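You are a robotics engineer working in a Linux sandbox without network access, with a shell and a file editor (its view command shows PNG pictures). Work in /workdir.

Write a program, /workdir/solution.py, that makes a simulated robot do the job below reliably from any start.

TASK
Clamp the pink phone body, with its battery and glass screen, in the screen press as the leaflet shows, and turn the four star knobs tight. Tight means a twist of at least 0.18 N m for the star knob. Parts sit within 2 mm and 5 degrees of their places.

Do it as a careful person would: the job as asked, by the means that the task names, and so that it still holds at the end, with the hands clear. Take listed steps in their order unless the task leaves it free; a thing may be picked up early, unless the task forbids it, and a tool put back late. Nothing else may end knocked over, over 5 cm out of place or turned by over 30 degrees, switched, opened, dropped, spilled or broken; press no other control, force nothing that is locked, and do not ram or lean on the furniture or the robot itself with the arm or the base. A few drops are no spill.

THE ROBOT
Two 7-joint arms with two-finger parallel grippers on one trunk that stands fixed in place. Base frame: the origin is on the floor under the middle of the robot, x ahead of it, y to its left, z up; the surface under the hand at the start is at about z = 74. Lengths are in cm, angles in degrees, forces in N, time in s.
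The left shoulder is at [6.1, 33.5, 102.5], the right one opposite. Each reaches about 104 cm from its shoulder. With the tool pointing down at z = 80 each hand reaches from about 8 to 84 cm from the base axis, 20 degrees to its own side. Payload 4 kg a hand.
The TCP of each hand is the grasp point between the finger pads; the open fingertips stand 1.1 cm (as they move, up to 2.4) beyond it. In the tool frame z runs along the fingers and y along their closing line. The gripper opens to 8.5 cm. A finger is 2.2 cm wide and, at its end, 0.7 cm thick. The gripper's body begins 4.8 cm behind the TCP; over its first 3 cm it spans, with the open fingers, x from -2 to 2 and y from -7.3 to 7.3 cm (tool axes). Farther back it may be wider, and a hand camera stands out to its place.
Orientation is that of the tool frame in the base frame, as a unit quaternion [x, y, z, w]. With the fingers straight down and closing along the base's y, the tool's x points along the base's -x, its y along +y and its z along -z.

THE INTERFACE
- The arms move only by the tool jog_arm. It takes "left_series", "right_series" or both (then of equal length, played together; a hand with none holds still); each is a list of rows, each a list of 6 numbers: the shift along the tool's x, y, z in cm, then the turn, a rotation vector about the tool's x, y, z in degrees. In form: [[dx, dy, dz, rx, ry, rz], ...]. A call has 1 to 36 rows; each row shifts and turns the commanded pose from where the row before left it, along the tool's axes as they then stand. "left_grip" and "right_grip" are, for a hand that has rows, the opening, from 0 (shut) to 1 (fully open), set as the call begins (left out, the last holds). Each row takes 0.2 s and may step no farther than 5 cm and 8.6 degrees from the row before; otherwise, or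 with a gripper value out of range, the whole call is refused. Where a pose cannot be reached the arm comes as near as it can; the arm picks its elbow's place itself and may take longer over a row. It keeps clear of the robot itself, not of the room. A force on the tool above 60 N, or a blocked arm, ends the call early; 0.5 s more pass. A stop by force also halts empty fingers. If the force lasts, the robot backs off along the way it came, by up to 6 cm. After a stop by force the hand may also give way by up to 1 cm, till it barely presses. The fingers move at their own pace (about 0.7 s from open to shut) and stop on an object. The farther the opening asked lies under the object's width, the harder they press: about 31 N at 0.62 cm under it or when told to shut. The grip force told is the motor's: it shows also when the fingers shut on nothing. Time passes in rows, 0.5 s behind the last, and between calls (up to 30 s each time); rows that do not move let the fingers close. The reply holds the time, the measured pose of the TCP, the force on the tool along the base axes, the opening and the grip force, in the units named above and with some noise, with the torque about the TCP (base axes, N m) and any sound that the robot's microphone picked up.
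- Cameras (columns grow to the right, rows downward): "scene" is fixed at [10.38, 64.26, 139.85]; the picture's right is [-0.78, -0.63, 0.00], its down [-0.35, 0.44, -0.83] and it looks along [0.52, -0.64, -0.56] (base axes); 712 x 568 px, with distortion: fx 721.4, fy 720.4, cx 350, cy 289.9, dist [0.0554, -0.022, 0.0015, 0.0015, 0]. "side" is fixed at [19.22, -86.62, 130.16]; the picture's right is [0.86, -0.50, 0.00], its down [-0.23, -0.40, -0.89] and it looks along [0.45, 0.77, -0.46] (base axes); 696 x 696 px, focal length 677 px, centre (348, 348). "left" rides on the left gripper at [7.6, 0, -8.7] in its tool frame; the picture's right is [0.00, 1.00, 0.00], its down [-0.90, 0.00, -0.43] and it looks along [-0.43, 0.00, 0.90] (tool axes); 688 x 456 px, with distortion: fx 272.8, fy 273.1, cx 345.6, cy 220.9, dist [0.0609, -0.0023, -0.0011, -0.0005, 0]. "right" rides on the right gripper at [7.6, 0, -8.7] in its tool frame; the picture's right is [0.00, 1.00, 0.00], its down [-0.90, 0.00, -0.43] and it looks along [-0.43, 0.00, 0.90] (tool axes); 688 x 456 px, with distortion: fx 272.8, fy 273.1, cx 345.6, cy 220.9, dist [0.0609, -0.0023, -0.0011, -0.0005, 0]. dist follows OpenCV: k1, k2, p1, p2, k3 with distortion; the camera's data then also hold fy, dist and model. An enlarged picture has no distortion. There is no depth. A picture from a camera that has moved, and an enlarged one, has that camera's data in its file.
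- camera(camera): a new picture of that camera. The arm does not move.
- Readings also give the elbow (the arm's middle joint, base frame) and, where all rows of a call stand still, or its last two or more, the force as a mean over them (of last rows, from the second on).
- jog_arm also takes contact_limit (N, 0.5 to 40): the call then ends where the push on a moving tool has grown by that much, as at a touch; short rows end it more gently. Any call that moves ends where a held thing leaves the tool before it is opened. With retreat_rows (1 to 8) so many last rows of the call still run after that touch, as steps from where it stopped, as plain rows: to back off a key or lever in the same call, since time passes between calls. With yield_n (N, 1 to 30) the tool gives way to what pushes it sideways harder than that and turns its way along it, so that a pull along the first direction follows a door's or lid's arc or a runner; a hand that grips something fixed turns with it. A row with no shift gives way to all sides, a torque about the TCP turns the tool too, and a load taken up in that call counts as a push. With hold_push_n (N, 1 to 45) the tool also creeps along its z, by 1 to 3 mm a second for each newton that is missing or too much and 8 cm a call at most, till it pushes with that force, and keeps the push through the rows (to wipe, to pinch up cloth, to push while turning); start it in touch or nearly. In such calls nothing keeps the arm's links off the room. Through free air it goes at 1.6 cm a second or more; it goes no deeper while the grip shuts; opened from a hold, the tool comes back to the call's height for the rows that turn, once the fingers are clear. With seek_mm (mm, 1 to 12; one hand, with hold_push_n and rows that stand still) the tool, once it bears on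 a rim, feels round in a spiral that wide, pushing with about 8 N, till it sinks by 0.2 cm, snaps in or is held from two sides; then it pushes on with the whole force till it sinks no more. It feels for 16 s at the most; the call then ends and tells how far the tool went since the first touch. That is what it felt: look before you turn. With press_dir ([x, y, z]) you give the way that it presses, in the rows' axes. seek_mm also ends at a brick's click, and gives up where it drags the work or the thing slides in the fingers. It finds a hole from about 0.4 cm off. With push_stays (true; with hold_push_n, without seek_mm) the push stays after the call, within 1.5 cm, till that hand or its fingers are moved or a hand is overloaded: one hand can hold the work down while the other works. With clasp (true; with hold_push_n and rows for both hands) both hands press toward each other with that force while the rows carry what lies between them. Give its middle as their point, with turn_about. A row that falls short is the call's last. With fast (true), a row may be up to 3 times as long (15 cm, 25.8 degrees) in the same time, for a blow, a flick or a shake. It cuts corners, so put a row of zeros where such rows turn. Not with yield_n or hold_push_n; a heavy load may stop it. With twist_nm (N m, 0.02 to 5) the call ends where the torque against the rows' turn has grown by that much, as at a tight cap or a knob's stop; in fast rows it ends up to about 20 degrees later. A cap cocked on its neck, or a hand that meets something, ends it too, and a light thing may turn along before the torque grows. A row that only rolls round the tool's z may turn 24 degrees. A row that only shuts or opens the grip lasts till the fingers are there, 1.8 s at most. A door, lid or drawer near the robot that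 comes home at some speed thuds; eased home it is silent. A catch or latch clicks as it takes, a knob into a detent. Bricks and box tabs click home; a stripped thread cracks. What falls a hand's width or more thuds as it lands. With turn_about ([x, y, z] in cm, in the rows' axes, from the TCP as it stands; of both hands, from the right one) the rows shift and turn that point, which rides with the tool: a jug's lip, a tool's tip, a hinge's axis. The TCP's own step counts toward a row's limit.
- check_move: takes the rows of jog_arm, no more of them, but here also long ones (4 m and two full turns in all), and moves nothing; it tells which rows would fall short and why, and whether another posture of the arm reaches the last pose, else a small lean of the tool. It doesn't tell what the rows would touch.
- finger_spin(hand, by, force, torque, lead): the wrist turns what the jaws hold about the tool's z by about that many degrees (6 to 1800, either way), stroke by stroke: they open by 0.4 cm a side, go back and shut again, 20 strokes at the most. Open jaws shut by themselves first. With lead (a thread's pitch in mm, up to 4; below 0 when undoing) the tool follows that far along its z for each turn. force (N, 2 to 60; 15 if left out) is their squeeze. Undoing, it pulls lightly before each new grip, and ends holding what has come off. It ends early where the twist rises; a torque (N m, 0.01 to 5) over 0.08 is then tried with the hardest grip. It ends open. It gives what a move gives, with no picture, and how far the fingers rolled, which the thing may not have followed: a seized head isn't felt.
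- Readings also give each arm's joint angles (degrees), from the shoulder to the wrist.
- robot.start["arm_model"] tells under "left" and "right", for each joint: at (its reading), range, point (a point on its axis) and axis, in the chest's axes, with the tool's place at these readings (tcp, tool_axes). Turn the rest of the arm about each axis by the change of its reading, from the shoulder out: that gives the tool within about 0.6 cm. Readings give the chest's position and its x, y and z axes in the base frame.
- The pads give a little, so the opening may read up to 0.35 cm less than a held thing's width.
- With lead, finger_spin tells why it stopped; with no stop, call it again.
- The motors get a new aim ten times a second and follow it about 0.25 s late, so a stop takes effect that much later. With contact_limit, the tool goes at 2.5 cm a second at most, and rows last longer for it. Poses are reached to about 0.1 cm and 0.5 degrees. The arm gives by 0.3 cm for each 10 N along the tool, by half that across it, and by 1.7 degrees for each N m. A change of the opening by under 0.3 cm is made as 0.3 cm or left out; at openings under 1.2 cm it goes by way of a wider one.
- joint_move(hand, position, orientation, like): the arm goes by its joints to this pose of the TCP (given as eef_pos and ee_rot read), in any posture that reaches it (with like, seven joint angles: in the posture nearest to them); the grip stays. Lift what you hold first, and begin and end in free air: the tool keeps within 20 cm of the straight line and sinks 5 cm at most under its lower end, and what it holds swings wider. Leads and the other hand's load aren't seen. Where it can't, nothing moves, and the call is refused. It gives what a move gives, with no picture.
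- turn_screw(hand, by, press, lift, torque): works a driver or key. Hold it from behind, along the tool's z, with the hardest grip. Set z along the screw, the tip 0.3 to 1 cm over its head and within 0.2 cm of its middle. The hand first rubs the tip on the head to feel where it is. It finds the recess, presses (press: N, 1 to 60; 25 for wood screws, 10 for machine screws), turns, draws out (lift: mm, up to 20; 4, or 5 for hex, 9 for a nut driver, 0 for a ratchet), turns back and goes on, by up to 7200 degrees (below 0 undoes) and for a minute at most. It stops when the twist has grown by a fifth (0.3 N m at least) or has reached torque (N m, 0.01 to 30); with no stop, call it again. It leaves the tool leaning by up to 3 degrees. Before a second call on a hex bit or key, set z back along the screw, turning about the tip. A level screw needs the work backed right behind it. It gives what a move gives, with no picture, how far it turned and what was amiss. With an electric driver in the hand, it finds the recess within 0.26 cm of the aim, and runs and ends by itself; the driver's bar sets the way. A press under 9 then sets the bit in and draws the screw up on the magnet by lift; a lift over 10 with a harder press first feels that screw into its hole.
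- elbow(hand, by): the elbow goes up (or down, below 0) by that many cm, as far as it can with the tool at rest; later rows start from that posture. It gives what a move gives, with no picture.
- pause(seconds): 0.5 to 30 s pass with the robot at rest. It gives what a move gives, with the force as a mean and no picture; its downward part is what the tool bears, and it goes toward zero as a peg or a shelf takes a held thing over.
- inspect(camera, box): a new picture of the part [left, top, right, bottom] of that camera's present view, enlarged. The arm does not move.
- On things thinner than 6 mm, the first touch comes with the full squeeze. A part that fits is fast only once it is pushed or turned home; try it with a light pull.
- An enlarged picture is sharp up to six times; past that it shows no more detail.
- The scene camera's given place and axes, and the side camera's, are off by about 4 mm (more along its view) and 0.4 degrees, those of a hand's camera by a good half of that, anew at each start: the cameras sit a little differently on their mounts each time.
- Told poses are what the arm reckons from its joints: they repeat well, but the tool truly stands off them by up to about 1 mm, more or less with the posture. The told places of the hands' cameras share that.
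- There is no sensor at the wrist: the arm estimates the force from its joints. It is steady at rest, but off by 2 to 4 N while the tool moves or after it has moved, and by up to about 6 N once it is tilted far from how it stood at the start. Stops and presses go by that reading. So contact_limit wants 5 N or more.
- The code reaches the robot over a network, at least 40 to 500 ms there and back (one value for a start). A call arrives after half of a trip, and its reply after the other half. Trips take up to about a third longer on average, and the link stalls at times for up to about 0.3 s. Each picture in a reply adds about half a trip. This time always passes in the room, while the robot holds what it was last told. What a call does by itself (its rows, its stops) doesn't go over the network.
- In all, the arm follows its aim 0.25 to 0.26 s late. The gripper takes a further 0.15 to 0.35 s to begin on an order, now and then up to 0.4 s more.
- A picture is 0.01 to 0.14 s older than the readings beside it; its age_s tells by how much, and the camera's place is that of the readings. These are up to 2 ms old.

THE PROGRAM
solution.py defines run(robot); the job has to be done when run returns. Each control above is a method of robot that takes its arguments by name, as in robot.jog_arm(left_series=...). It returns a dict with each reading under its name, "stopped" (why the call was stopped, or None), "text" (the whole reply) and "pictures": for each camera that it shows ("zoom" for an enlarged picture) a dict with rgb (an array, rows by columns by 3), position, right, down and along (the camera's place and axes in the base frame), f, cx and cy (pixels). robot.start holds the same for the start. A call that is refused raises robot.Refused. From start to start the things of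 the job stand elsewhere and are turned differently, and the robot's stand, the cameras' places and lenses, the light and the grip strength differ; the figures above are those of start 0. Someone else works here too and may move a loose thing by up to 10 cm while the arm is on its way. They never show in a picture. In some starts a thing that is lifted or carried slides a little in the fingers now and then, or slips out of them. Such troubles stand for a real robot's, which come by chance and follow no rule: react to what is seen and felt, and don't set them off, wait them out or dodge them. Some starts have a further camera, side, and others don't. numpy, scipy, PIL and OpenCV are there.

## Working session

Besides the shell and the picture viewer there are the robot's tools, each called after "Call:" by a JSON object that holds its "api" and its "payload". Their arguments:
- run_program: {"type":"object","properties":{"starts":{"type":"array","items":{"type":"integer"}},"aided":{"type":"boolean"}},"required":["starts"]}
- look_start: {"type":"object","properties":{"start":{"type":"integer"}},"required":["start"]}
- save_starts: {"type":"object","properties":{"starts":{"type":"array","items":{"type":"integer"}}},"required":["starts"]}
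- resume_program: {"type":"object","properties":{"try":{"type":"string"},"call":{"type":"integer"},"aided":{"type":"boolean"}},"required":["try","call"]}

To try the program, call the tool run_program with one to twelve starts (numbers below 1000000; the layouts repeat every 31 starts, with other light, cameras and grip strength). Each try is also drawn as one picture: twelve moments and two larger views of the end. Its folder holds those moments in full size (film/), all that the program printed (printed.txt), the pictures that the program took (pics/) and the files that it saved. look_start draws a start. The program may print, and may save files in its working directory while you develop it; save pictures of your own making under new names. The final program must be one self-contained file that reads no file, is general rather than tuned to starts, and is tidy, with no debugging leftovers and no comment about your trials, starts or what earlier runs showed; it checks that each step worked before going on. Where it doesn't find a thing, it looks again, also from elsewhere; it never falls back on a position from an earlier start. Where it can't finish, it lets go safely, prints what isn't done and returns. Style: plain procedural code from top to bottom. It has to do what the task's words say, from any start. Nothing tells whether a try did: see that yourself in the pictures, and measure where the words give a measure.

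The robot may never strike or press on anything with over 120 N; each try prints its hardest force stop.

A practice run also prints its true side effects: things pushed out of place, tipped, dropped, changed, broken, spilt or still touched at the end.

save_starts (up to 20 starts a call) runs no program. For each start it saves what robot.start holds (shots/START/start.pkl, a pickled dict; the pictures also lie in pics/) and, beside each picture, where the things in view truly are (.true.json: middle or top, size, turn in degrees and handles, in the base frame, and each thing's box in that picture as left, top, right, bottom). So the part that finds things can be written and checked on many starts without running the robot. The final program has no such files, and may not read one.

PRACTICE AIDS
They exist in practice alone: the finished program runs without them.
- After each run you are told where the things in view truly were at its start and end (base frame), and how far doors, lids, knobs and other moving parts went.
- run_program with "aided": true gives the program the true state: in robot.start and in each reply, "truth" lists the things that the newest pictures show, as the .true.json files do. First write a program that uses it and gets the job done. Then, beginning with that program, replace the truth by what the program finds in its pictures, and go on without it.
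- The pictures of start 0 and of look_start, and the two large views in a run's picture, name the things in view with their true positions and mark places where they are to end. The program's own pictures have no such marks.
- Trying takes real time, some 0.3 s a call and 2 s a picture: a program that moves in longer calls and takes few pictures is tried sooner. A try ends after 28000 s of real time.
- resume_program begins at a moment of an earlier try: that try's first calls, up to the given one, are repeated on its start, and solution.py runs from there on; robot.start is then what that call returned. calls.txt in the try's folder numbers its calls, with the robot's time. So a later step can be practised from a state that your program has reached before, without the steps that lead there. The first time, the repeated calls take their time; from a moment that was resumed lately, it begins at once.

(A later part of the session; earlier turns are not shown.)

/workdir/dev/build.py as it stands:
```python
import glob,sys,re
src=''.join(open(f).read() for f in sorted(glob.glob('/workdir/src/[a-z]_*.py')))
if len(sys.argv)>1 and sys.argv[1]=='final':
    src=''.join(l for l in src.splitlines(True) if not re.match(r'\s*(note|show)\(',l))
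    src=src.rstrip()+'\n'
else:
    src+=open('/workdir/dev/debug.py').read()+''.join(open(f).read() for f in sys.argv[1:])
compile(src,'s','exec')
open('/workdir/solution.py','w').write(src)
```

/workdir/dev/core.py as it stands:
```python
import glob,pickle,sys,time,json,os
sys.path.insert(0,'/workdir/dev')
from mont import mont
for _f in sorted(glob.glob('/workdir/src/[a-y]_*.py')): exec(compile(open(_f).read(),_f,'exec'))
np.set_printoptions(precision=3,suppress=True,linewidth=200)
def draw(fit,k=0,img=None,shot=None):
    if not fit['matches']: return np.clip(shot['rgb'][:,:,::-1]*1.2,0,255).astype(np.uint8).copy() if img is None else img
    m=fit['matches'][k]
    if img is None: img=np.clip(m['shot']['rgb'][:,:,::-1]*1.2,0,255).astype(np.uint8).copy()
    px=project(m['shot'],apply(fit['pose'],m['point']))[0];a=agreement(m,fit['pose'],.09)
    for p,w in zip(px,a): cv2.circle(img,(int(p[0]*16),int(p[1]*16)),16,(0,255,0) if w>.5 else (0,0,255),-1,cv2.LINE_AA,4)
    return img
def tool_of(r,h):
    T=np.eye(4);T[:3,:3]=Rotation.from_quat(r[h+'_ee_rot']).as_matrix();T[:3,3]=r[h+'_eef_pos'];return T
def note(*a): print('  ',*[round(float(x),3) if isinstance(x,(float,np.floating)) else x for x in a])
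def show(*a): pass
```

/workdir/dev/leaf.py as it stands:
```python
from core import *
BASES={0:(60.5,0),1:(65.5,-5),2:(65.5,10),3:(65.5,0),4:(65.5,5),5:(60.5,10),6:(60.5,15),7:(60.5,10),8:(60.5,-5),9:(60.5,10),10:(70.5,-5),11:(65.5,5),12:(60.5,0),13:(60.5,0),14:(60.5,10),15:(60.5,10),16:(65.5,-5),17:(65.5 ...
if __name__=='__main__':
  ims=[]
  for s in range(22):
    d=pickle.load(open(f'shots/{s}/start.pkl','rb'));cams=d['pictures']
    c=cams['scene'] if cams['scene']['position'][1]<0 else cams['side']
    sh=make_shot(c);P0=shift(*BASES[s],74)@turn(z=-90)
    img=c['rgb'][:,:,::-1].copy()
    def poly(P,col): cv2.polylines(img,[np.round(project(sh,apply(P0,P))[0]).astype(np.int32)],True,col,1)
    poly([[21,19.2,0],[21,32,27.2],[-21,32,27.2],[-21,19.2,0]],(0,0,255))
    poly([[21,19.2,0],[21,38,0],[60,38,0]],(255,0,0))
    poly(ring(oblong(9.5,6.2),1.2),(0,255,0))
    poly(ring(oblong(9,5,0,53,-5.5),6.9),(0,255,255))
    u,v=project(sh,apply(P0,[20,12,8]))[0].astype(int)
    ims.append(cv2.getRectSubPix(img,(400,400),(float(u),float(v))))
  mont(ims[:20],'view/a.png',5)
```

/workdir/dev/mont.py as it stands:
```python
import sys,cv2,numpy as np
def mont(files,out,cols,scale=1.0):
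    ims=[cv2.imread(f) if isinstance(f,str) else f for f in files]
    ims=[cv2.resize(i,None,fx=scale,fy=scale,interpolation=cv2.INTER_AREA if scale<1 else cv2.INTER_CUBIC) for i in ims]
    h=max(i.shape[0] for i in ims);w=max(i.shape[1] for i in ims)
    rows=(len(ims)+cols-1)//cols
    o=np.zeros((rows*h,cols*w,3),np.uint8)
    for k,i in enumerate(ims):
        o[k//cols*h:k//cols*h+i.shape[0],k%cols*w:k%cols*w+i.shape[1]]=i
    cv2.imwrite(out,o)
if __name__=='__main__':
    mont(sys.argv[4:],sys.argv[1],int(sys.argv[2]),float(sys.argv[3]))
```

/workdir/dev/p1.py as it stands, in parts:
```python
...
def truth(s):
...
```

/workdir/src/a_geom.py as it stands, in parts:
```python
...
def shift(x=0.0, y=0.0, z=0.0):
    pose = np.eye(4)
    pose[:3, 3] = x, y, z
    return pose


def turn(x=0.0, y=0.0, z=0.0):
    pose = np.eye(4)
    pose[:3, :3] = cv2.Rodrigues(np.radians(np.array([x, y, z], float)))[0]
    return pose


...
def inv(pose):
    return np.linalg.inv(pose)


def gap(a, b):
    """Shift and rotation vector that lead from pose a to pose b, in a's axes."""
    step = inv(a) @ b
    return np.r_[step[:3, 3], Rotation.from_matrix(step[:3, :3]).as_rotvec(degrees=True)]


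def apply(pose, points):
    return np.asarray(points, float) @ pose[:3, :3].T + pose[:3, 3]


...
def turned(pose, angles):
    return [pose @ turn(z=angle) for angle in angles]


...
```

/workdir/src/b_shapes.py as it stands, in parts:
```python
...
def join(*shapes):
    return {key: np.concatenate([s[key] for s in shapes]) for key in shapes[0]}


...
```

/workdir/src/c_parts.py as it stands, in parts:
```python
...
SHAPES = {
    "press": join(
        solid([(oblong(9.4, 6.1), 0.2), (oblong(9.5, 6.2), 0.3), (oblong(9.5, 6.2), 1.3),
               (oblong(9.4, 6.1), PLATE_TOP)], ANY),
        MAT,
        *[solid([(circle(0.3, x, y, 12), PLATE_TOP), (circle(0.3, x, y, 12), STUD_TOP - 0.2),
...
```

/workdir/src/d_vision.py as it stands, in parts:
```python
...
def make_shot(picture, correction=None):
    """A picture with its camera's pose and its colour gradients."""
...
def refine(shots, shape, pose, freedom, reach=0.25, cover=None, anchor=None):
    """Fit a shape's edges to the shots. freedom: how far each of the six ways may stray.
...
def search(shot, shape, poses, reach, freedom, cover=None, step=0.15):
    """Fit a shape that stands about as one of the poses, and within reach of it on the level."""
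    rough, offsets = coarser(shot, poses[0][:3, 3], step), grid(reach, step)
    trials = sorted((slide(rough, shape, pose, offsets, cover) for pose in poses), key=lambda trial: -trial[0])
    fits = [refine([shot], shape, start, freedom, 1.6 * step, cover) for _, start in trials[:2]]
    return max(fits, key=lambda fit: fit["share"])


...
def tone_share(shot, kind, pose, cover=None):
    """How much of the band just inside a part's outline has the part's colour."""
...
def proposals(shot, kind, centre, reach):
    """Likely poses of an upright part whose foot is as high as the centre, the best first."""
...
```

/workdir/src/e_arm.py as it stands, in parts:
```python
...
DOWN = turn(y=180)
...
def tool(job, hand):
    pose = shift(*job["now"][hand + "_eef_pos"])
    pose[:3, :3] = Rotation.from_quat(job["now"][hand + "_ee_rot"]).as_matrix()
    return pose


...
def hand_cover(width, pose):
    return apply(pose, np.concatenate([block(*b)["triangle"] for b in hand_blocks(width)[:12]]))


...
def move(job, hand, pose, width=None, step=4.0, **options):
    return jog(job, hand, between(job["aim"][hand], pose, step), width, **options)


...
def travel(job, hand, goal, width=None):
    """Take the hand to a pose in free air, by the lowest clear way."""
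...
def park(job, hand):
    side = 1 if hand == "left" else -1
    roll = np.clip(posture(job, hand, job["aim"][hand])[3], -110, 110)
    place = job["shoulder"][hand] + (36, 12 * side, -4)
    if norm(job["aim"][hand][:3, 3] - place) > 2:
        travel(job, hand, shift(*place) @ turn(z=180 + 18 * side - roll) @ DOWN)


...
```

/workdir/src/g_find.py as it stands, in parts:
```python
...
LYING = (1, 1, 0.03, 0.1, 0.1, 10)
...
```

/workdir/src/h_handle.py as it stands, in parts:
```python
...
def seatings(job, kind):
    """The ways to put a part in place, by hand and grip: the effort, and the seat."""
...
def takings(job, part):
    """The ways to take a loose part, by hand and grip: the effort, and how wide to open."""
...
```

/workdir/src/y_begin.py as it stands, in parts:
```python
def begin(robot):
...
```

```bash
cd /workdir/runs && grep -v 'jog_arm> stopped in row' 009_start0/log.txt | cut -c1-170 | sed -n '1,110p'; tail -12 009_start2/log.txt | cut -c1-200;  tail -5 009_start10/log.txt | cut -c1-200
```

```text
[21 25s] calibrated left [ 0.    0.21 -0.2   0.01 -0.04  0.04] [ 0.06 60.5  73.91 -0.11  0.11 -0.09] [0.79 0.73 0.83 0.73 0.81 0.68]
[37 49s] calibrated right [-0.11  0.02 -0.19 -0.   -0.02  0.05] [ 0.11 60.56 73.91 -0.25 -0.12 -0.02] [0.76 0.92 0.83 0.92 0.81 0.91]
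[37 49s] leaflet [-0.05 19.15  0.11  0.    0.    0.35] 0.85 88.61
[41 60s]   sight body [42.89 14.15 74.94] [ 0.02  0.02  0.01  0.   -0.04  0.05] 0.85 0.7 58.25 1.0
[42 60s]   sight foam [64.28 19.45 74.87] [-0.01 -0.04  0.    0.   -0.   -0.03] 0.85 0.82 35.97 1.0
[43 60s]   sight guide [75.46  3.3  73.9 ] [ 0.02 -0.03 -0.01 -0.01  0.03  0.13] 0.9 0.89 19.18 1.0
[44 60s]   sight glass [65.58 28.45 74.73] [-0.01 -0.03  0.01  0.08  0.09  0.08] 0.9 0.86 44.95 1.0
[45 60s]   sight knob [71.92 10.18 73.91] [ 0.05 -0.01  0.    0.    0.   60.06] 0.72 0.73 13.94 1.0
[49 74s]   sight plate [ 57.5  -20.1   73.91] [ 0.03  0.02  0.02 -0.   -0.01  0.02] 0.93 0.93 37.05 1.0
[50 74s]   sight guide [ 49.27 -25.57  73.91] [ 0.    0.05 -0.    0.02 -0.    0.5 ] 0.92 0.93 18.27 1.0
[51 74s]   sight guide [ 72.17 -11.42  73.9 ] [-0.02 -0.02 -0.01 -0.04  0.01 -1.74] 0.89 0.85 15.94 1.0
[52 74s]   sight knob [ 44.88 -16.84  73.92] [-0.04  0.02  0.01 -0.   -0.    1.05] 0.69 0.68 12.96 1.0
[53 74s]   sight knob [ 56.11 -35.1   73.92] [-0.02  0.02  0.   -0.   -0.   57.8 ] 0.73 0.63 12.96 1.0
[54 74s]   sight knob [ 71.74 -20.36  73.9 ] [ 0.02  0.01  0.    0.    0.01 61.02] 0.8 0.76 11.14 1.0
[55 74s]   sight bar [ 69.14 -26.55  73.9 ] [ 0.02  0.01 -0.02 -0.08 -0.05 -0.03] 0.76 0.49 35.83 1.0
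[58 83s]   sight guide [ 84.99 -25.95  73.91] [-0.01  0.02 -0.01  0.03 -0.   -0.45] 0.93 0.93 20.2 1.0
[59 83s]   sight bar [ 85.51 -37.28  73.91] [ 0.04 -0.01  0.03 -0.01  0.04 -0.11] 0.92 0.6 47.43 1.0
[62 90s]   sight battery [46.7   5.96 74.93] [ 0.04  0.06 -0.06 -0.01  0.03 -0.15] 0.91 0.89 46.09 0.71
[62 90s] MISSING {}
[62 90s] PLAN guide right 180 0 4.0 [ 49.27 -25.52  73.91] False
[64 95s]   sight guide [ 49.27 -25.52  73.91] [-0.03 -0.02 -0.01 -0.01  0.01 -0.26] 0.96 0.91 19.62 1.0
[71 105s]   gripped 2.58 26.9 [-0.03 -0.01 -0.03 -0.11 -0.12 -0.21]
[73 106s]   held guide [-0.04 -0.02 -0.04 -0.39  0.49  0.46] 0.93 0.82 1.0 2.58
[75 110s]   held guide [-0.03  0.   -0.04 -0.26 -0.16  0.24] 0.83 0.81 1.0 2.58
[76 110s]   press [ 0.02  0.    0.01  0.27 -0.02  0.  ] 0.91 0.89 94.1
[81 115s]   hover [ 0.   -0.11  1.19  0.06 -0.11 -0.07] [1.3 0.4 0.8]
[82 118s]   entered [-0.04 -0.    0.5   0.18 -0.11  0.05] 0.9 [1.3 1.8 1.9]
[83 118s]   held guide [ 0.01 -0.01  0.01 -0.19  0.01  0.13] 0.82 0.82 1.0 2.58
[84 120s]   pushed 16 [-0.03 -0.02 -0.05  0.11  0.12  0.18] [-3.1  0.3  6.4]
[85 120s]   held guide [-0.03 -0.   -0.02  0.07  0.32 -0.13] 0.8 0.8 1.0 2.58
[88 124s]   press [ 0.02 -0.01  0.02  0.17  0.01 -0.04] 0.89 0.87 127.97
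[89 124s] PLACED guide [ 0.02 -0.02 -0.03 -0.36 -0.   -0.34] 0.86 0.81 1.0
[89 124s] PLAN guide right 90 0 4.0 [ 72.19 -11.43  73.89] False
[91 129s]   sight guide [ 72.19 -11.43  73.89] [-0.03  0.13 -0.    0.01  0.   -0.09] 0.95 0.92 18.27 1.0
[96 137s]   gripped 2.58 24.9 [-0.01 -0.01 -0.    0.14 -0.21 -0.05]
[98 138s]   held guide [-0.01  0.   -0.03  0.64  0.4   0.14] 0.95 0.84 1.0 2.58
[100 142s]   held guide [ 0.   -0.    0.01  0.1   0.1  -0.13] 0.95 0.85 1.0 2.58
[101 142s]   press [-0.01  0.02  0.03  0.13 -0.05 -0.02] 0.9 0.88 132.83
[106 148s]   hover [-0.   -0.    1.15 -0.04  0.12 -0.23] [ 3.1 -0.9  2.1]
[107 150s]   entered [ 0.04  0.04  0.38  0.07  0.12 -0.12] 0.9 [-1.1  0.9  1.7]
[108 150s]   held guide [ 0.03 -0.    0.    0.06 -0.57 -0.35] 0.91 0.8 1.0 2.58
[109 152s]   pushed 16 [ 0.03  0.04 -0.04  0.01 -0.34  0.11] [-1.8 -1.8  6.9]
[110 152s]   held guide [ 0.   -0.1   0.07 -1.33 -0.17 -0.34] 0.84 0.8 1.0 2.58
[113 156s]   press [ 0.01 -0.02 -0.    0.1  -0.08 -0.06] 0.87 0.85 170.05
[114 156s] PLACED guide [ 0.05 -0.12  0.04 -1.29 -0.35 -0.1 ] 0.9 0.83 1.0
[114 156s] PLAN guide right 90 20 4.0 [75.46  3.33 73.89] False
[116 162s]   sight guide [75.46  3.33 73.89] [-0.02  0.02 -0.   -0.01 -0.    0.37] 0.96 0.95 18.27 1.0
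[120 170s]   gripped 2.58 26.2 [ 0.03 -0.04  0.02  0.06  0.21 -0.11]
[122 171s]   held guide [ 0.02 -0.02 -0.05 -0.16  0.46 -0.54] 0.97 0.94 1.0 2.58
[124 174s]   held guide [ 0.01 -0.01  0.01 -0.05 -0.22  0.01] 0.98 0.96 1.0 2.58
[125 174s]   press [-0.04 -0.01  0.02  0.05  0.05 -0.05] 0.81 0.72 135.16
[126 176s]   hover [-0.    0.01  1.12  0.21 -0.08  0.1 ] [-0.1 -1.4  2.8]
[127 178s]   entered [ 0.01  0.03  0.41  0.21 -0.24  0.13] 0.9 [-1.1 -1.3  2. ]
[128 178s]   held guide [ 0.    0.   -0.   -0.   -0.08 -0.08] 0.96 0.96 1.0 2.58
[129 180s]   pushed 16 [-0.03 -0.   -0.1  -0.19  0.27  0.1 ] [-1.1 -1.3 11.2]
[130 180s]   held guide [ 0.01 -0.04 -0.03 -1.44 -0.4   0.3 ] 0.85 0.82 1.0 2.58
[133 184s]   press [-0.03 -0.01  0.01  0.03 -0.03 -0.05] 0.8 0.72 184.87
[134 184s] PLACED guide [-0.01  0.   -0.01 -0.17  0.16  0.24] 0.89 0.76 1.0
[134 184s] PLAN guide right 180 -20 4.0 [ 85.01 -25.95  73.89] False
[136 194s]   sight guide [ 85.01 -25.95  73.89] [ 0.04 -0.03 -0.02  0.01  0.02  0.03] 0.93 0.86 18.27 1.0
[140 201s]   gripped 2.58 30.2 [-0.1  -0.04 -0.05  0.07  0.12  0.33]
[142 202s]   held guide [-0.1   0.03 -0.01  0.15 -0.1  -0.13] 0.94 0.91 1.0 2.58
[144 206s]   held guide [-0.01 -0.01  0.   -0.34  0.09  0.45] 0.84 0.83 1.0 2.58
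[145 206s]   press [ 0.01 -0.   -0.02  0.12  0.03 -0.15] 0.77 0.74 92.81
[150 212s]   hover [ 0.01  0.08  1.01 -0.2  -0.18  0.29] [ 0.7 -1.8  3.4]
[151 214s]   entered [-0.07 -0.01  0.37 -0.2  -0.18  0.29] 0.9 [ 1.9 -1.1  2.1]
[152 214s]   held guide [ 0.01 -0.    0.01  0.06 -0.07  0.04] 0.84 0.84 0.99 2.58
[153 216s]   pushed 16 [-0.07  0.03 -0.02 -0.14 -0.09  0.33] [-1.3 -2.2  9.9]
[154 216s]   held guide [-0.04 -0.   -0.02 -0.14  0.19  0.  ] 0.82 0.81 0.99 2.58
[157 220s]   press [ 0.    0.01 -0.02 -0.14  0.07  0.08] 0.74 0.73 146.12
[158 220s] PLACED guide [-0.01  0.02 -0.01  0.02  0.8   0.04] 0.9 0.82 1.0
[158 220s] PLAN body left 180 0 7.2 [42.9  14.17 74.95] False
[161 229s]   sight body [42.9  14.17 74.95] [-0.03 -0.   -0.02 -0.   -0.04 -0.08] 0.93 0.89 62.57 0.96
[168 238s]   gripped 5.81 24.4 [ 0.02  0.06  0.09  0.14 -0.09  0.13]
[170 239s]   held body [ 0.02 -0.07  0.03  0.08  0.02 -0.14] 0.92 0.91 0.88 5.81
[172 244s]   held body [-0.01 -0.   -0.48 -0.04  1.67 -0.01] 0.84 0.76 0.89 5.81
[174 246s]   held body [-0.    0.   -0.01  0.11  0.04 -0.01] 0.83 0.74 0.9 5.81
[175 246s]   press [-0.01 -0.02 -0.01 -0.14 -0.01  0.02] 0.73 0.68 105.19
[176 248s]   hover [ 0.03  0.    2.44  0.27 -0.08 -0.11] [-0.8  1.4 -0.6]
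[177 250s]   entered [ 0.04 -0.01  1.72  0.27 -0.08 -0.11] 2.25 [-0.8  0.9 -1.4]
[178 250s]   held body [-0.01  0.   -0.01  0.   -0.05  0.01] 0.8 0.57 0.89 5.81
[179 254s]   pushed 6 [ 0.08  0.    0.1   0.27 -0.13 -0.1 ] [-0.7  1.  -0.3]
[180 254s]   held body [-0.   -0.    0.   -0.01  0.12  0.01] 0.72 0.47 0.9 5.81
[183 258s]   press [ 0.03 -0.03  0.04 -0.07  0.09 -0.02] 0.75 0.72 138.17
[184 258s] PLACED body [ 0.04  0.02  0.03  0.25 -0.12 -0.11] 0.81 0.63 0.98
[184 258s] PLAN battery left 180 0 5.4 [46.7   6.04 74.87] False
[186 263s]   sight battery [46.7   6.04 74.87] [-0.14 -0.08  0.    0.    0.02 -0.19] 0.89 0.79 46.09 0.71
[191 270s]   gripped 3.99 24.5 [-0.04  0.   -0.   -0.02  0.11  0.05]
[193 272s]   held battery [ 0.01 -0.02  0.04  0.06  0.25  0.03] 0.93 0.9 0.66 3.99
[195 277s]   held battery [-0.19  0.01 -0.06 -0.04 -2.45 -0.18] 0.8 0.73 0.53 3.99
[196 277s]   press [ 0.09 -0.01  0.05  0.   -0.01 -0.12] 0.84 0.65 34.54
[201 282s]   hover [ 0.05 -0.05  0.6   0.23  0.16 -0.05] [-0.4  0.2 -1.3]
[202 284s]   entered [ 0.06  0.    0.45  0.15 -0.24 -0.05] 0.4 [-0.2  0.  -0.8]
[205 288s]   press [ 0.08  0.01  0.03  0.01 -0.   -0.12] 0.77 0.65 59.08
[206 288s] PLACED battery [ 0.21 -0.01 -0.02 -0.45 -1.98  0.38] 0.85 0.85 0.48
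[206 288s] PLAN glass left 0 0 7.2 [65.6  28.48 74.74] False
[208 293s]   sight glass [65.6  28.48 74.74] [ 0.12  0.11  0.1   0.01 -0.1  -0.02] 0.86 0.81 44.95 0.93
[212 299s]   gripped 5.81 24.5 [ 0.01  0.02 -0.03  0.11 -0.01  0.08]
[214 301s]   held glass [-0.01  0.03 -0.01  0.08 -0.46 -0.17] 0.95 0.94 0.86 5.81
[216 305s]   held glass [-0.   -0.01  0.02  0.26  0.11  0.22] 0.89 0.83 0.83 5.81
[217 305s]   press [-0.   -0.03  0.   -0.08  0.03 -0.01] 0.75 0.67 103.06
[222 310s]   hover [ 0.   -0.02  1.67  0.01  0.2  -0.09] [-1.3 -0.2 -1.1]
[223 313s]   entered [-0.    0.    0.94  0.26 -0.04 -0.09] 1.55 [-0.7 -0.5 -1.2]
[224 313s]   held glass [-0.01  0.    0.01  0.17  0.1  -0.03] 0.84 0.78 0.83 5.81
[225 315s]   pushed 6 [-0.04 -0.1   0.42  0.1   0.22 -0.2 ] [-1.2  0.7  1.4]
[226 315s]   held glass [ 0.01 -0.   -0.    0.38  0.14  0.09] 0.79 0.63 0.8 5.81
[227 318s]   pushed 8 [-0.05 -0.04  0.34 -0.    0.2  -0.03] [-0.5  1.   6.4]
[228 318s]   held glass [ 0.   -0.    0.01  0.29  1.23 -0.03] 0.79 0.71 0.76 5.81
[228 318s] RETRY glass
[231 320s]   held glass [ 0.    0.    0.   -0.69  0.08 -0.06] 0.89 0.83 0.82 5.81
[183 225s]   held body [-0.    0.    0.02  0.06 -0.2  -0.02] 0.95 0.9 0.88 5.8
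[185 230s]   held body [-0.01  0.   -0.02  0.09  0.17  0.1 ] 0.76 0.7 0.73 5.8
[186 230s]   press [-0.03 -0.03  0.   -0.13  0.03 -0.04] 0.74 0.67 101.36
[191 234s]   hover [ 0.05  0.04  2.51  0.19 -0.07  0.07] [ 0.8  1.1 -2.2]
[192 237s]   entered [ 0.02 -0.01  1.66  0.11 -0.15  0.07] 2.25 [ 0.7  1.6 -1.3]
[193 237s]   held body [ 0.   -0.    0.    0.09 -0.05 -0.02] 0.76 0.53 0.73 5.8
[194 240s]    <jog_arm> stopped in row 13 (left hand): the force on the tool changed by as much as was asked; the commanded pose now lies on the row's line, as far along as the tool got
[194 240s]   pushed 6 [ 0.03  0.08  0.09  0.28 -0.12  0.05] [ 1.1 -0.9 -1. ]
[195 240s]   held body [-0.    0.    0.   -0.02  0.03  0.  ] 0.65 0.17 0.73 5.8
[198 244s]   press [-0.01 -0.   -0.   -0.05  0.03 -0.04] 0.74 0.66 135.66
[199 244s] PLACED body [ 0.01 -0.04  0.07  0.35 -0.08  0.06] 0.8 0.49 0.87
[199 244s] GIVEUP the battery could not be fetched
[236 407s]   pushed 6 [-0.04  0.05  0.12  0.37  0.11 -0.08] [-2.8 -0.5  5.3]
[237 407s]   held body [ 0.   -0.   -0.    0.26 -0.24  0.01] 0.69 0.29 0.72 5.8
[240 412s]   press [0.   0.01 0.02 0.16 0.16 0.05] 0.76 0.73 137.95
[241 412s] PLACED body [-0.08  0.04  0.04  0.37  0.08 -0.02] 0.77 0.42 0.89
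[241 412s] GIVEUP the battery could not be fetched
```

```bash
cd /workdir/runs && python ../dev/mont.py ../view/a.png 3 0.8 009_start0/dbg_{0193_held_battery,0195_held_battery,0196_press,0206_placed_battery,0184_placed_body,0045_sight_knob}.jpg; grep -B8 -A8 RETRY 009_start2/log.txt | grep -v jog_arm| cut -c1-150;  grep -B8 -A8 RETRY 009_start10/log.txt | grep -v jog_arm|cut -c1-150; grep -h '<' 009_*/log.txt | grep -v 'as much as was asked' | cut -c1-300
```

```text
[91 117s]   sight guide [51.01 -9.78 73.95] [0.02 0.01 0.   0.   0.   0.1 ] 0.97 0.94 18.27 1.0
[97 126s]   gripped 2.6 19.2 [-0.04 -0.02 -0.04  0.11  0.01  0.16]
[99 127s]   held guide [ 0.07 -0.04 -0.04 -0.06 -0.76 -0.1 ] 0.96 0.89 1.0 2.6
[101 130s]   held guide [ 0.01 -0.   -0.01 -0.17 -0.03 -0.16] 0.97 0.91 1.0 2.6
[102 130s]   press [ 0.   -0.    0.01  0.02  0.   -0.09] 0.82 0.74 132.97
[104 133s]   hover [-0.01 -0.02  1.07 -0.18  0.04 -0.11] [-0.5  0.3  0.1]
[105 135s]   entered [ 0.02 -0.05  0.74 -0.29  0.04 -0.11] 0.9 [-2.8 -1.8  4.6]
[106 135s]   held guide [ 0.    0.01 -0.    0.13 -0.06  0.07] 0.97 0.9 1.0 2.6
[106 135s] RETRY guide
[109 137s]   held guide [ 0.   -0.01 -0.   -0.21  0.03 -0.1 ] 0.97 0.91 1.0 2.6
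[110 137s]   press [-0.02  0.02  0.01  0.   -0.01 -0.08] 0.85 0.73 132.22
[115 142s]   hover [ 0.04  0.    1.16 -0.26 -0.31 -0.03] [1.3 1.8 0.3]
[116 144s]   entered [ 0.08 -0.04  0.26 -0.26 -0.19 -0.15] 0.9 [-1.8 -0.8  2.2]
[117 144s]   held guide [ 0.01  0.03 -0.    0.62 -0.2   0.37] 0.94 0.89 1.0 2.6
[118 146s]   pushed 16 [ 0.07 -0.   -0.1  -0.1  -0.28  0.23] [-5.7 -1.6  8. ]
[119 146s]   held guide [-0.1   0.    0.07  0.29  1.31  0.49] 0.88 0.88 1.0 2.6
[122 150s]   press [-0.02  0.01  0.03  0.03 -0.02 -0.03] 0.81 0.71 170.7
[100 181s]   gripped 2.6 25.7 [ 0.05 -0.01  0.03  0.11 -0.02  0.01]
[102 182s]   held guide [ 0.05 -0.02 -0.1  -0.33  0.01  0.88] 0.96 0.93 1.0 2.6
[104 187s]   held guide [ 0.   -0.01 -0.03 -0.4   0.17 -0.24] 0.97 0.97 1.0 2.6
[105 187s]   press [-0.06  0.    0.01  0.02 -0.07  0.04] 0.82 0.77 128.39
[110 194s]   hover [-0.01 -0.01  1.01 -0.    0.33 -0.25] [-0.8  0.7  0.2]
[111 197s]   entered [-0.02  0.03  0.82 -0.    0.33 -0.25] 0.9 [-1.6  1.4  0.6]
[112 197s]   held guide [ 0.01  0.01 -0.02  0.27  0.07  0.13] 0.96 0.96 1.0 2.6
[112 197s] RETRY guide
[115 200s]   held guide [ 0.   -0.01 -0.01 -0.33  0.02 -0.06] 0.97 0.95 1.0 2.6
[116 200s]   press [-0.06  0.01  0.04  0.03 -0.05  0.04] 0.83 0.74 129.76
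[121 207s]   hover [ 0.02  0.    1.11 -0.16  0.01 -0.17] [-1.4  0.7 -0.7]
[122 210s]   entered [ 0.08  0.    0.39 -0.08 -0.23 -0.19] 0.9 [-0.5 -1.7 -0.6]
[123 210s]   held guide [-0.    0.02  0.    0.47 -0.    0.14] 0.95 0.95 1.0 2.6
[124 212s]   pushed 16 [ 0.05  0.02 -0.11 -0.09  0.09  0.04] [-2.9 -3.9  3.6]
[125 212s]   held guide [-0.03 -0.   -0.03  0.04  1.04 -0.24] 0.85 0.81 1.0 2.6
[128 217s]   press [-0.04 -0.01  0.    0.05 -0.16  0.05] 0.8 0.76 158.57
```

View /workdir/view/a.png

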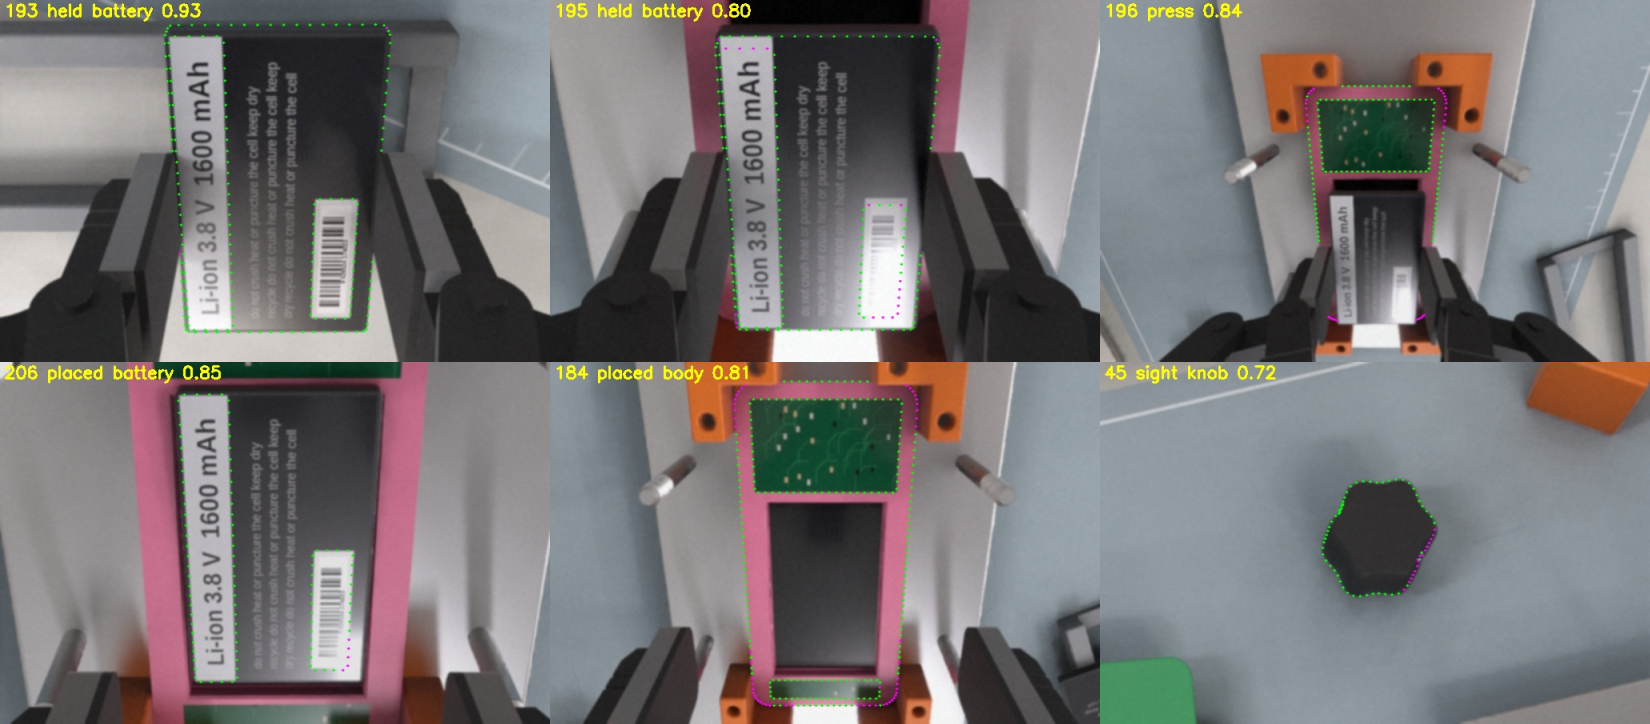

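```bash
cd /workdir && cat > dev/t2.py <<'E'
from core import *
for s in (2,10):
    job=pickle.load(open(f'runs/009_start{s}/job.pkl','rb'))
    part=[p for p in job['loose'] if p['kind']=='battery'][0]
    print(part['pose'][:3,3],len(seatings(job,'battery')),len(takings(job,part)),[round(inv(a)[2,3]+b[2],2) for a,b in job['racks']],job['press']['left'][2,3])
E
python dev/t2.py; grep -h 'sight' runs/009_start{2,10}/log.txt | cut -c1-130
cat > dev/x4.py <<'E'
def run(robot):
    job=begin(robot);R=[]
    for hand,p,yaw,lean in(('right',(62,-3,86),90,0),('right',(60,0,86),200,0),('right',(70,0,86),200,20)):
        park(job,'left')
        P=shift(*p)@turn(z=yaw)@DOWN@turn(y=lean)
        travel(job,hand,shift(-5,-9,3)@P);travel(job,hand,shift(z=1.5)@P)
        a=job['aim'][hand]
        for dx in (0,0,.02,.04,.06,0):
            row=[]
            for z in (0,-.5,-.9,-1.3,-1.5,-1.7,-2.1):
                g=shift(dx,dx,z)@a;move(job,hand,g,step=.2 if z else 1);job['aim'][hand]=g
                row.append(tool(job,hand)[:3,3]-g[:3,3])
            print(dx,' | '.join(' '.join('%3d'%round(100*v) for v in r) for r in np.array(row).T))
        print()
E
python dev/build.py dev/x4.py
```

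```text
[56.261 29.876 74.036] 22 0 [np.float64(74.82), np.float64(74.85), np.float64(74.8)] 73.94994975097507
[54.636  5.59  74.182] 14 0 [np.float64(74.78), np.float64(74.85), np.float64(74.76)] 74.00488109314655
[42 58s]   sight body [51.22 37.13 75.05] [ 0.01  0.03 -0.04 -0.04 -0.04  0.09] 0.86 0.69 60.98 1.0
[43 58s]   sight foam [69.1  26.13 75.08] [ 0.01  0.06 -0.02 -0.    0.    0.09] 0.93 0.91 35.97 1.0
[44 58s]   sight guide [75.77 18.4  73.94] [ 0.02  0.01 -0.01 -0.04 -0.02  1.04] 0.95 0.91 18.27 1.0
[45 58s]   sight glass [69.22 35.17 74.99] [0.   0.01 0.01 0.04 0.02 0.01] 0.89 0.82 44.95 1.0
[46 58s]   sight battery [56.35 29.91 73.99] [-0.09  0.02  0.05  0.01  0.04  0.36] 0.72 0.72 46.09 0.71
[47 58s]   sight knob [64.3  36.91 73.95] [ 0.04 -0.   -0.    0.    0.    1.77] 0.48 0.49 9.07 0.94
[51 70s]   sight plate [ 57.72 -23.08  73.93] [ 0.02  0.03  0.01 -0.    0.01 -0.09] 0.95 0.95 33.6 1.0
[52 70s]   sight guide [50.98 -9.73 73.96] [-0.02  0.06 -0.    0.04  0.01 -0.21] 0.9 0.88 20.64 1.0
[53 70s]   sight guide [45.13 15.17 73.97] [-0.02 -0.02 -0.01 -0.03  0.01  0.13] 0.88 0.73 18.74 1.0
[54 70s]   sight knob [ 67.65 -20.6   73.98] [ 0.05  0.03  0.01 -0.    0.    0.08] 0.73 0.67 13.56 1.0
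[55 70s]   sight knob [ 83.79 -32.47  73.96] [ 0.02 -0.02 -0.    0.01  0.    0.14] 0.71 0.62 12.75 0.98
[56 70s]   sight knob [44.89 -4.02 73.98] [ 0.02 -0.01  0.01 -0.    0.    0.82] 0.78 0.76 7.19 1.0
[57 70s]   sight knob [ 51.27 -10.53  73.97] [-0.12 -0.06  0.   -0.   -0.   11.2 ] 0.25 0.15 10.76 0.41
[58 70s]   sight knob [54.41 14.68 73.95] [ 0.09  0.06 -0.   -0.   -0.    1.2 ] 0.48 0.5 13.13 0.54
[59 70s]   sight bar [62.02 -6.14 73.93] [ 0.   -0.    0.01  0.01 -0.02 -0.11] 0.95 0.85 45.72 1.0
[62 77s]   sight knob [77.49 -0.95 73.98] [-0.01 -0.02  0.    0.   -0.   61.07] 0.68 0.66 12.96 1.0
[63 77s]   sight bar [ 94.38 -19.03  74.  ] [ 0.   -0.02  0.02 -0.01  0.04 -0.05] 0.94 0.69 47.43 1.0
[67 85s]   sight guide [53.88 17.03 73.96] [ 0.03 -0.01 -0.    0.01 -0.03 -2.37] 0.93 0.91 18.27 1.0
[69 89s]   sight guide [53.89 17.   73.96] [-0.05 -0.07 -0.01  0.01  0.01 -0.07] 0.95 0.91 19.62 1.0
[91 117s]   sight guide [51.01 -9.78 73.95] [0.02 0.01 0.   0.   0.   0.1 ] 0.97 0.94 18.27 1.0
[126 159s]   sight guide [75.77 18.42 73.94] [-0.08  0.1   0.    0.01  0.01  0.15] 0.92 0.91 18.27 1.0
[147 184s]   sight guide [45.13 15.19 73.96] [ 0.03  0.01 -0.   -0.02  0.01 -0.27] 0.93 0.89 19.62 1.0
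[173 215s]   sight body [51.21 37.16 75.02] [-0.07 -0.01 -0.01  0.01 -0.09 -0.19] 0.94 0.86 62.57 0.99
[41 69s]   sight body [51.75 13.93 74.97] [ 0.03 -0.01  0.01  0.01  0.05  0.05] 0.91 0.85 62.57 1.0
[42 69s]   sight foam [71.52 13.06 75.06] [-0.03 -0.04 -0.02 -0.   -0.01 -0.21] 0.91 0.91 34.77 1.0
[43 69s]   sight plate [ 56.61 -13.25  73.95] [-0.01  0.01 -0.02 -0.06 -0.01 -0.06] 0.95 0.92 37.05 1.0
[44 69s]   sight guide [82.46 10.62 74.  ] [-0.01  0.01 -0.01  0.03 -0.    0.37] 0.96 0.95 18.27 1.0
[45 69s]   sight guide [82.82 -7.19 74.  ] [-0.01  0.   -0.    0.02  0.01 -0.23] 0.89 0.75 21.08 1.0
[46 69s]   sight glass [72.84 22.02 74.97] [-0.03  0.02 -0.01 -0.02 -0.01  0.2 ] 0.85 0.75 44.95 1.0
[50 86s]   sight guide [ 49.73 -32.22  73.93] [-0.02  0.01 -0.01  0.01 -0.02  0.24] 0.95 0.94 18.27 1.0
[51 86s]   sight guide [ 83.8  -39.12  73.91] [-0.01 -0.02 -0.03 -0.04  0.03  0.34] 0.87 0.85 18.27 1.0
[52 86s]   sight knob [ 49.02 -26.28  73.93] [ 0.04 -0.02  0.01 -0.    0.    0.51] 0.75 0.7 10.76 1.0
[53 86s]   sight knob [ 66.84 -35.39  73.94] [ 0.03  0.01  0.01  0.01 -0.   59.9 ] 0.8 0.8 10.76 1.0
[54 86s]   sight knob [ 75.16 -30.88  73.92] [ 0.03 -0.01  0.01  0.   -0.   59.5 ] 0.8 0.8 10.76 1.0
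[55 86s]   sight knob [ 74.6  -38.31  73.92] [ 0.01 -0.01  0.    0.    0.    1.75] 0.8 0.76 12.96 1.0
[56 86s]   sight bar [ 76.37 -19.44  73.95] [ 0.02  0.02  0.    0.02 -0.   -0.03] 0.93 0.72 47.43 1.0
[57 86s]   sight bar [ 63.79 -30.45  73.88] [-0.01  0.04  0.01 -0.02 -0.   -0.3 ] 0.92 0.72 33.97 1.0
[71 128s]   sight battery [54.65  5.6  74.12] [-0.02 -0.01  0.07  0.05  0.03 -0.07] 0.81 0.75 46.09 0.71
[74 138s]   sight guide [ 49.76 -32.23  73.93] [ 0.03  0.04 -0.01 -0.01 -0.03 -0.31] 0.95 0.93 18.27 1.0
[95 171s]   sight guide [82.82 -7.19 74.  ] [ 0.16  0.15 -0.01 -0.01 -0.    0.26] 0.95 0.94 18.27 1.0
[131 224s]   sight guide [ 83.83 -39.11  73.88] [ 0.72  0.11  0.   -0.    0.   -0.23] 0.07 0.1 18.27 0.0
[134 227s]   sight guide [ 91.07 -36.24  73.93] [ 0.02 -0.02 -0.   -0.02 -0.01  0.89] 0.92 0.91 20.06 1.0
[137 237s]   sight guide [82.46 10.63 73.99] [ 0.06 -0.01 -0.    0.02  0.01  0.03] 0.94 0.93 20.2 1.0
[152 271s]   sight guide [50.57 -2.86 74.07] [-0.09  0.16 -0.02  0.03 -0.02  0.53] 0.89 0.83 18.27 1.0
[176 308s]   sight guide [ 91.08 -36.22  73.93] [-0.05  0.02 -0.   -0.   -0.03 -0.09] 0.86 0.71 18.27 1.0
[194 342s]   sight guide [ 66.48 -23.01  73.97] [ 0.09  0.06 -0.01  0.01  0.01 -0.42] 0.94 0.94 19.91 1.0
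[215 374s]   sight body [51.78 13.93 74.98] [-0.05 -0.16 -0.    0.02 -0.05 -0.17] 0.9 0.73 62.57 0.99
```

Call:
{"api": "run_program", "payload": {"starts": [0], "aided": true}}

```text
start 0: the program ran to its end; ended at 169 s after 135 calls; force stops 0; side effects: none; picture: runs/010_start0/film.png
truly, at the start (base frame, cm): corner guide middle [84.9, -25.9, 75.2], turned -129.0 degrees; corner guide middle [75.4, 3.4, 75.2], turned 148.0 degrees; corner guide middle [72.1, -11.4, 75.2], turned 104.0 degrees; corner guide middle [49.2, -25.5, 75.2], turned 4.0 degrees; pink phone body middle [42.9, 14.2, 75.3], turned 25.0 degrees; slim battery middle [46.6, 6.0, 75.2], turned 25.0 degrees; glass screen middle [65.5, 28.4, 75.1], turned -8.0 degrees; foam pad middle [64.3, 19.5, 75.3], turned -8.0 degrees; pressure plate middle [57.4, -20.0, 74.5], turned -81.0 degrees; cross bar middle [69.1, -26.4, 74.5], turned -89.0 degrees; cross bar middle [85.5, -37.1, 74.5], turned -4.0 degrees; star knob middle [71.9, 10.3, 75.0], turned 109.0 degrees; star knob middle [56.1, -35.0, 75.0], turned 80.0 degrees; star knob middle [44.8, -16.8, 75.0], turned 60.0 degrees; star knob middle [71.6, -20.3, 75.0], turned 20.0 degrees; parts rest middle [44.7, 10.1, 74.5], turned -65.0 degrees
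truly, at the end (base frame, cm): corner guide middle [84.9, -25.9, 75.2], turned -129.0 degrees; corner guide middle [75.4, 3.4, 75.2], turned 148.0 degrees; corner guide middle [72.1, -11.4, 75.2], turned 104.0 degrees; corner guide middle [49.2, -25.5, 75.2], turned 4.0 degrees; pink phone body middle [42.9, 14.2, 75.3], turned 25.0 degrees; slim battery middle [46.6, 6.0, 75.2], turned 25.0 degrees; glass screen middle [65.5, 28.4, 75.1], turned -8.0 degrees; foam pad middle [64.3, 19.5, 75.3], turned -8.0 degrees; pressure plate middle [57.4, -20.0, 74.5], turned -81.0 degrees; cross bar middle [69.1, -26.4, 74.5], turned -89.0 degrees; cross bar middle [85.5, -37.1, 74.5], turned -4.0 degrees; star knob middle [71.9, 10.3, 75.0], turned 109.0 degrees; star knob middle [56.1, -35.0, 75.0], turned 80.0 degrees; star knob middle [44.8, -16.8, 75.0], turned 60.0 degrees; star knob middle [71.6, -20.3, 75.0], turned 20.0 degrees; press base middle [60.5, 0.0, 76.9], turned -90.0 degrees
0  -1   2   2   1   5   0   1 |  -3  -1  -1  -2   0  -4  -2 |  -3  -3 -10 -11  -4 -10  -8
0   0   6   5   6   2   7   1 |  -5   0  -3  -3  -2  -2  -5 |  -3  -9 -12  -6  -7 -10  -5
0.02   4   4   4   5   5   2   2 |  -5   1   0   1   1  -2  -2 |  -3 -11  -2  -8  -5 -11  -7
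0.04   8   3   1   1   4   4   1 |   0  -4  -2  -2  -2   1  -6 |   4  -6  -9 -14  -4 -10 -12
0.06   8   8   1   7   6   6   9 |   1   2  -2   1   2   4   4 |   0  -9  -6  -8  -5  -7  -4
0   3   4   5   5   0   1   2 |   5   5   6   7   3   2   3 |  -3 -13  -7 -11  -8  -9 -11

0  -2   7   3   2   3   4   6 |  -4   2  -2  -3  -3  -2   1 |  -2  -3   5   0   1   0   4
0   8   6   8   8   7   8   2 |   0  -1   3   1   2   2  -5 |   4  -5   1   3   2   2  -2
0.02   5   5  10  11   8   9   6 |  -6  -1  -2   1   1   3  -5 |   7  -2  -2   2   1   4   1
0.04   5   7   6   6   6   6   6 |  -6  -4  -6  -3  -5  -3  -3 |   1  -3  -2  -1  -3  -3  -5
0.06   5   5   8   7   7   8  13 |  -5  -4  -1  -2  -1   1   1 |   7  -1   0  -1  -2  -2  -6
0   5  10   8   2   4   8   6 |   2  -6   1  -1  -2  -3   0 |   4  -5   2  -4  -3  -4  -6

0   3   4   3   6   4   4   5 |  -2   1   2  -3   0   1   3 |  -3  -1  -8  -4  -6  -9 -10
0   6   6   4   6   5   5   3 |  -4  -1   0   1   2   1  -5 |   7  -6  -7  -9  -7 -11  -2
0.02   5   7  -1   0   2   1   4 |   1   4  -6  -5  -4  -3  -2 |   2  -2 -10  -6  -8 -10  -5
0.04   0   4   5   6   7   4   7 |  -9  -8  -6  -7  -9  -8  -6 | -10 -11  -9  -7 -10  -9 -13
0.06   9   7   5  -5   2   1   2 | -11  -4  -4  -6  -7  -8  -5 |  -8  -6  -8 -17 -12 -15 -13
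0  -5   2  -6  -3   0  -1   3 |  -8  -1  -3  -5  -2  -3  -6 | -14 -15 -11 -12 -15 -16 -14
```

```bash
cd /workdir && cat >> dev/core.py <<'E'
def load_shot(run,n,job,hand=None,width=8.5):
    f=sorted(glob.glob(f'/workdir/runs/{run}/pics/{n:03d}_*.json'))[0];p=json.load(open(f));p['rgb']=cv2.imread(f[:-4]+'png')[:,:,::-1]
    hand=hand or f.split('_')[-1][:-5]
    sh=make_shot(p,job['correction'][hand]);sh['tool']=sh['told']@inv(job['mount'][hand]);sh['cover']=hand_cover(width,sh['tool']);return sh
def load_job(run): return pickle.load(open(f'/workdir/runs/{run}/job.pkl','rb'))
E
cat runs/009_start2/pics/041_left.json; cat > dev/t2.py <<'E'
from p1 import *
ims=[]
for s,n in((0,40),(2,41),(10,40)):
    run=f'009_start{s}';job=load_job(run);sh=load_shot(run,n,job)
    B=[p for p in truth(s) if p['kind']=='battery'][0]['pose']
    for sc,P in proposals(sh,'battery',apply(job['press']['left'],(-20,0,1)),28):
        f=search(sh,SHAPES['battery'],turned(P,(-3,0,3,177,180,183)),1.5,LYING,None,.2)
        print(s,round(sc,2),gap(B,P)[[0,1,5]],gap(B,f['pose'])[[0,1,2,5]],np.array([f['share'],f['weakest'],tone_share(sh,'battery',f['pose'])]))
    f=refine([sh],SHAPES['battery'],B,LYING);print('true',f['share'],f['weakest'],tone_share(sh,'battery',f['pose']))
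    ims.append(draw(f))
mont(ims,'view/a.png',3,.8)
E
python dev/t2.py
```

```text
cat: runs/009_start2/pics/041_left.json: No such file or directory
Traceback (most recent call last):
  File "/workdir/dev/t2.py", line 4, in <module>
    run=f'009_start{s}';job=load_job(run);sh=load_shot(run,n,job)
                                             ~~~~~~~~~^^^^^^^^^^^
  File "/workdir/dev/core.py", line 18, in load_shot
    f=sorted(glob.glob(f'/workdir/runs/{run}/pics/{n:03d}_*.json'))[0];p=json.load(open(f));p['rgb']=cv2.imread(f[:-4]+'png')[:,:,::-1]
      ~~~~~~~~~~~~~~~~~~~~~~~~~~~~~~~~~~~~~~~~~~~~~~~~~~~~~~~~~~~~~^^^
IndexError: list index out of range
```

View /workdir/view/a.png

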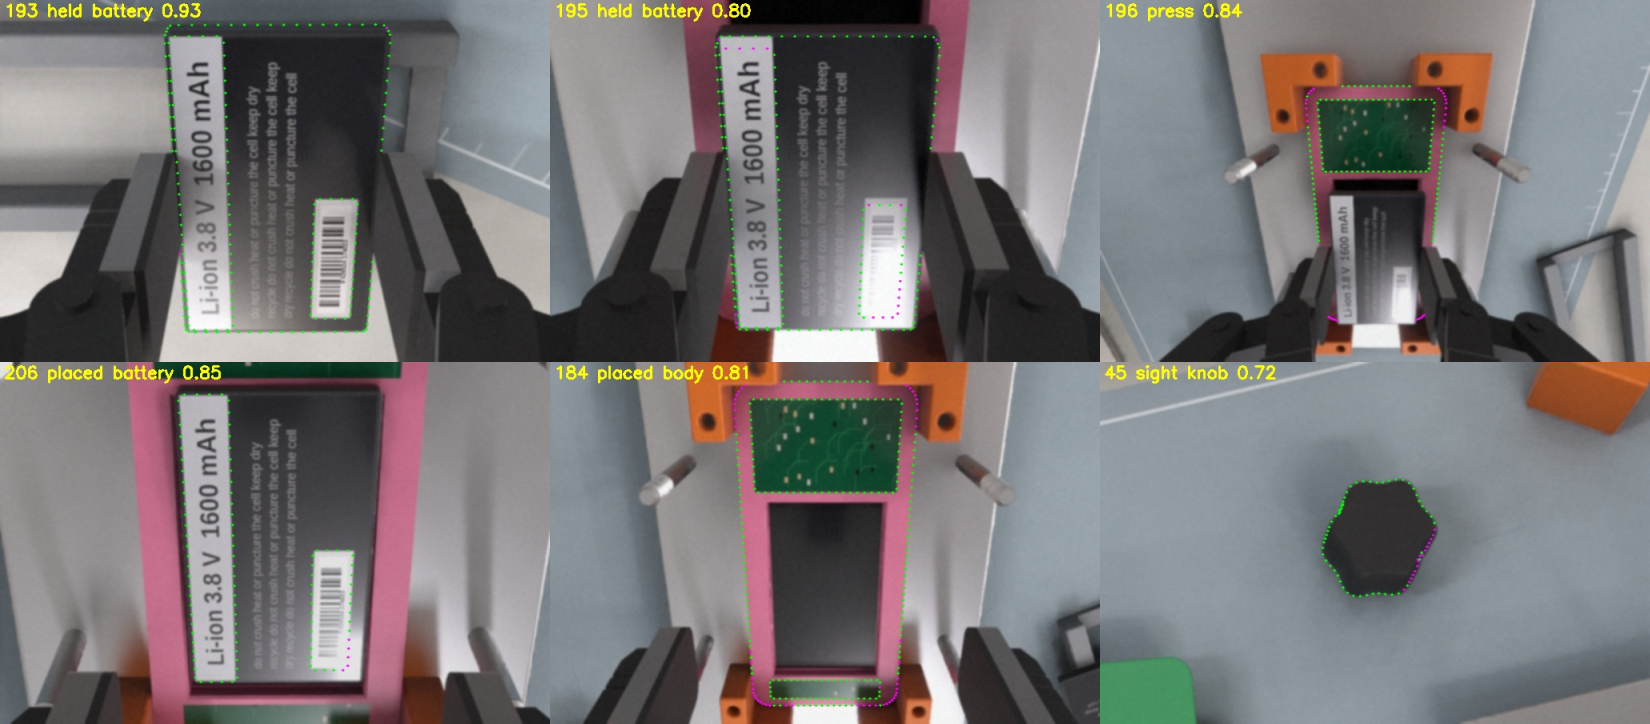

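```bash
cd /workdir && ls runs/009_start2/pics | grep png | tr '\n' ' '; du -sh runs/009_start2
```

```text
000_left.png 000_right.png 000_scene.png 000_side.png 001_left.png 002_right.png 003_scene.png 004_left.png 005_right.png 012_left.png 013_zoom.png 014_zoom.png 018_left.png 019_zoom.png 020_zoom.png 024_left.png 025_zoom.png 026_zoom.png 032_right.png 033_zoom.png 034_zoom.png 038_right.png 039_zoom.png 040_zoom.png 043_right.png 045_zoom.png 046_zoom.png 050_left.png 051_zoom.png 052_zoom.png 053_zoom.png 055_zoom.png 056_zoom.png 057_zoom.png 061_right.png 062_zoom.png 064_zoom.png 065_zoom.png 066_zoom.png 067_zoom.png 068_zoom.png 069_zoom.png 070_zoom.png 071_zoom.png 074_right.png 075_zoom.png 076_zoom.png 080_left.png 081_zoom.png 084_zoom.png 091_zoom.png 093_zoom.png 094_zoom.png 099_zoom.png 101_zoom.png 105_zoom.png 106_zoom.png 110_zoom.png 119_zoom.png 122_zoom.png 123_zoom.png 127_zoom.png 131_zoom.png 132_zoom.png 139_zoom.png 142_zoom.png 145_zoom.png 146_zoom.png 150_zoom.png 157_zoom.png 159_zoom.png 160_zoom.png 165_zoom.png 167_zoom.png 170_zoom.png 171_zoom.png 174_zoom.png 182_zoom.png 185_zoom.png 186_zoom.png 193_zoom.png 195_zoom.png 199_zoom.png 200_zoom.png 202_zoom.png 213_zoom.png 215_zoom.png 216_zoom.png 224_zoom.png 226_zoom.png 229_zoom.png 230_zoom.png 42M	runs/009_start2
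```

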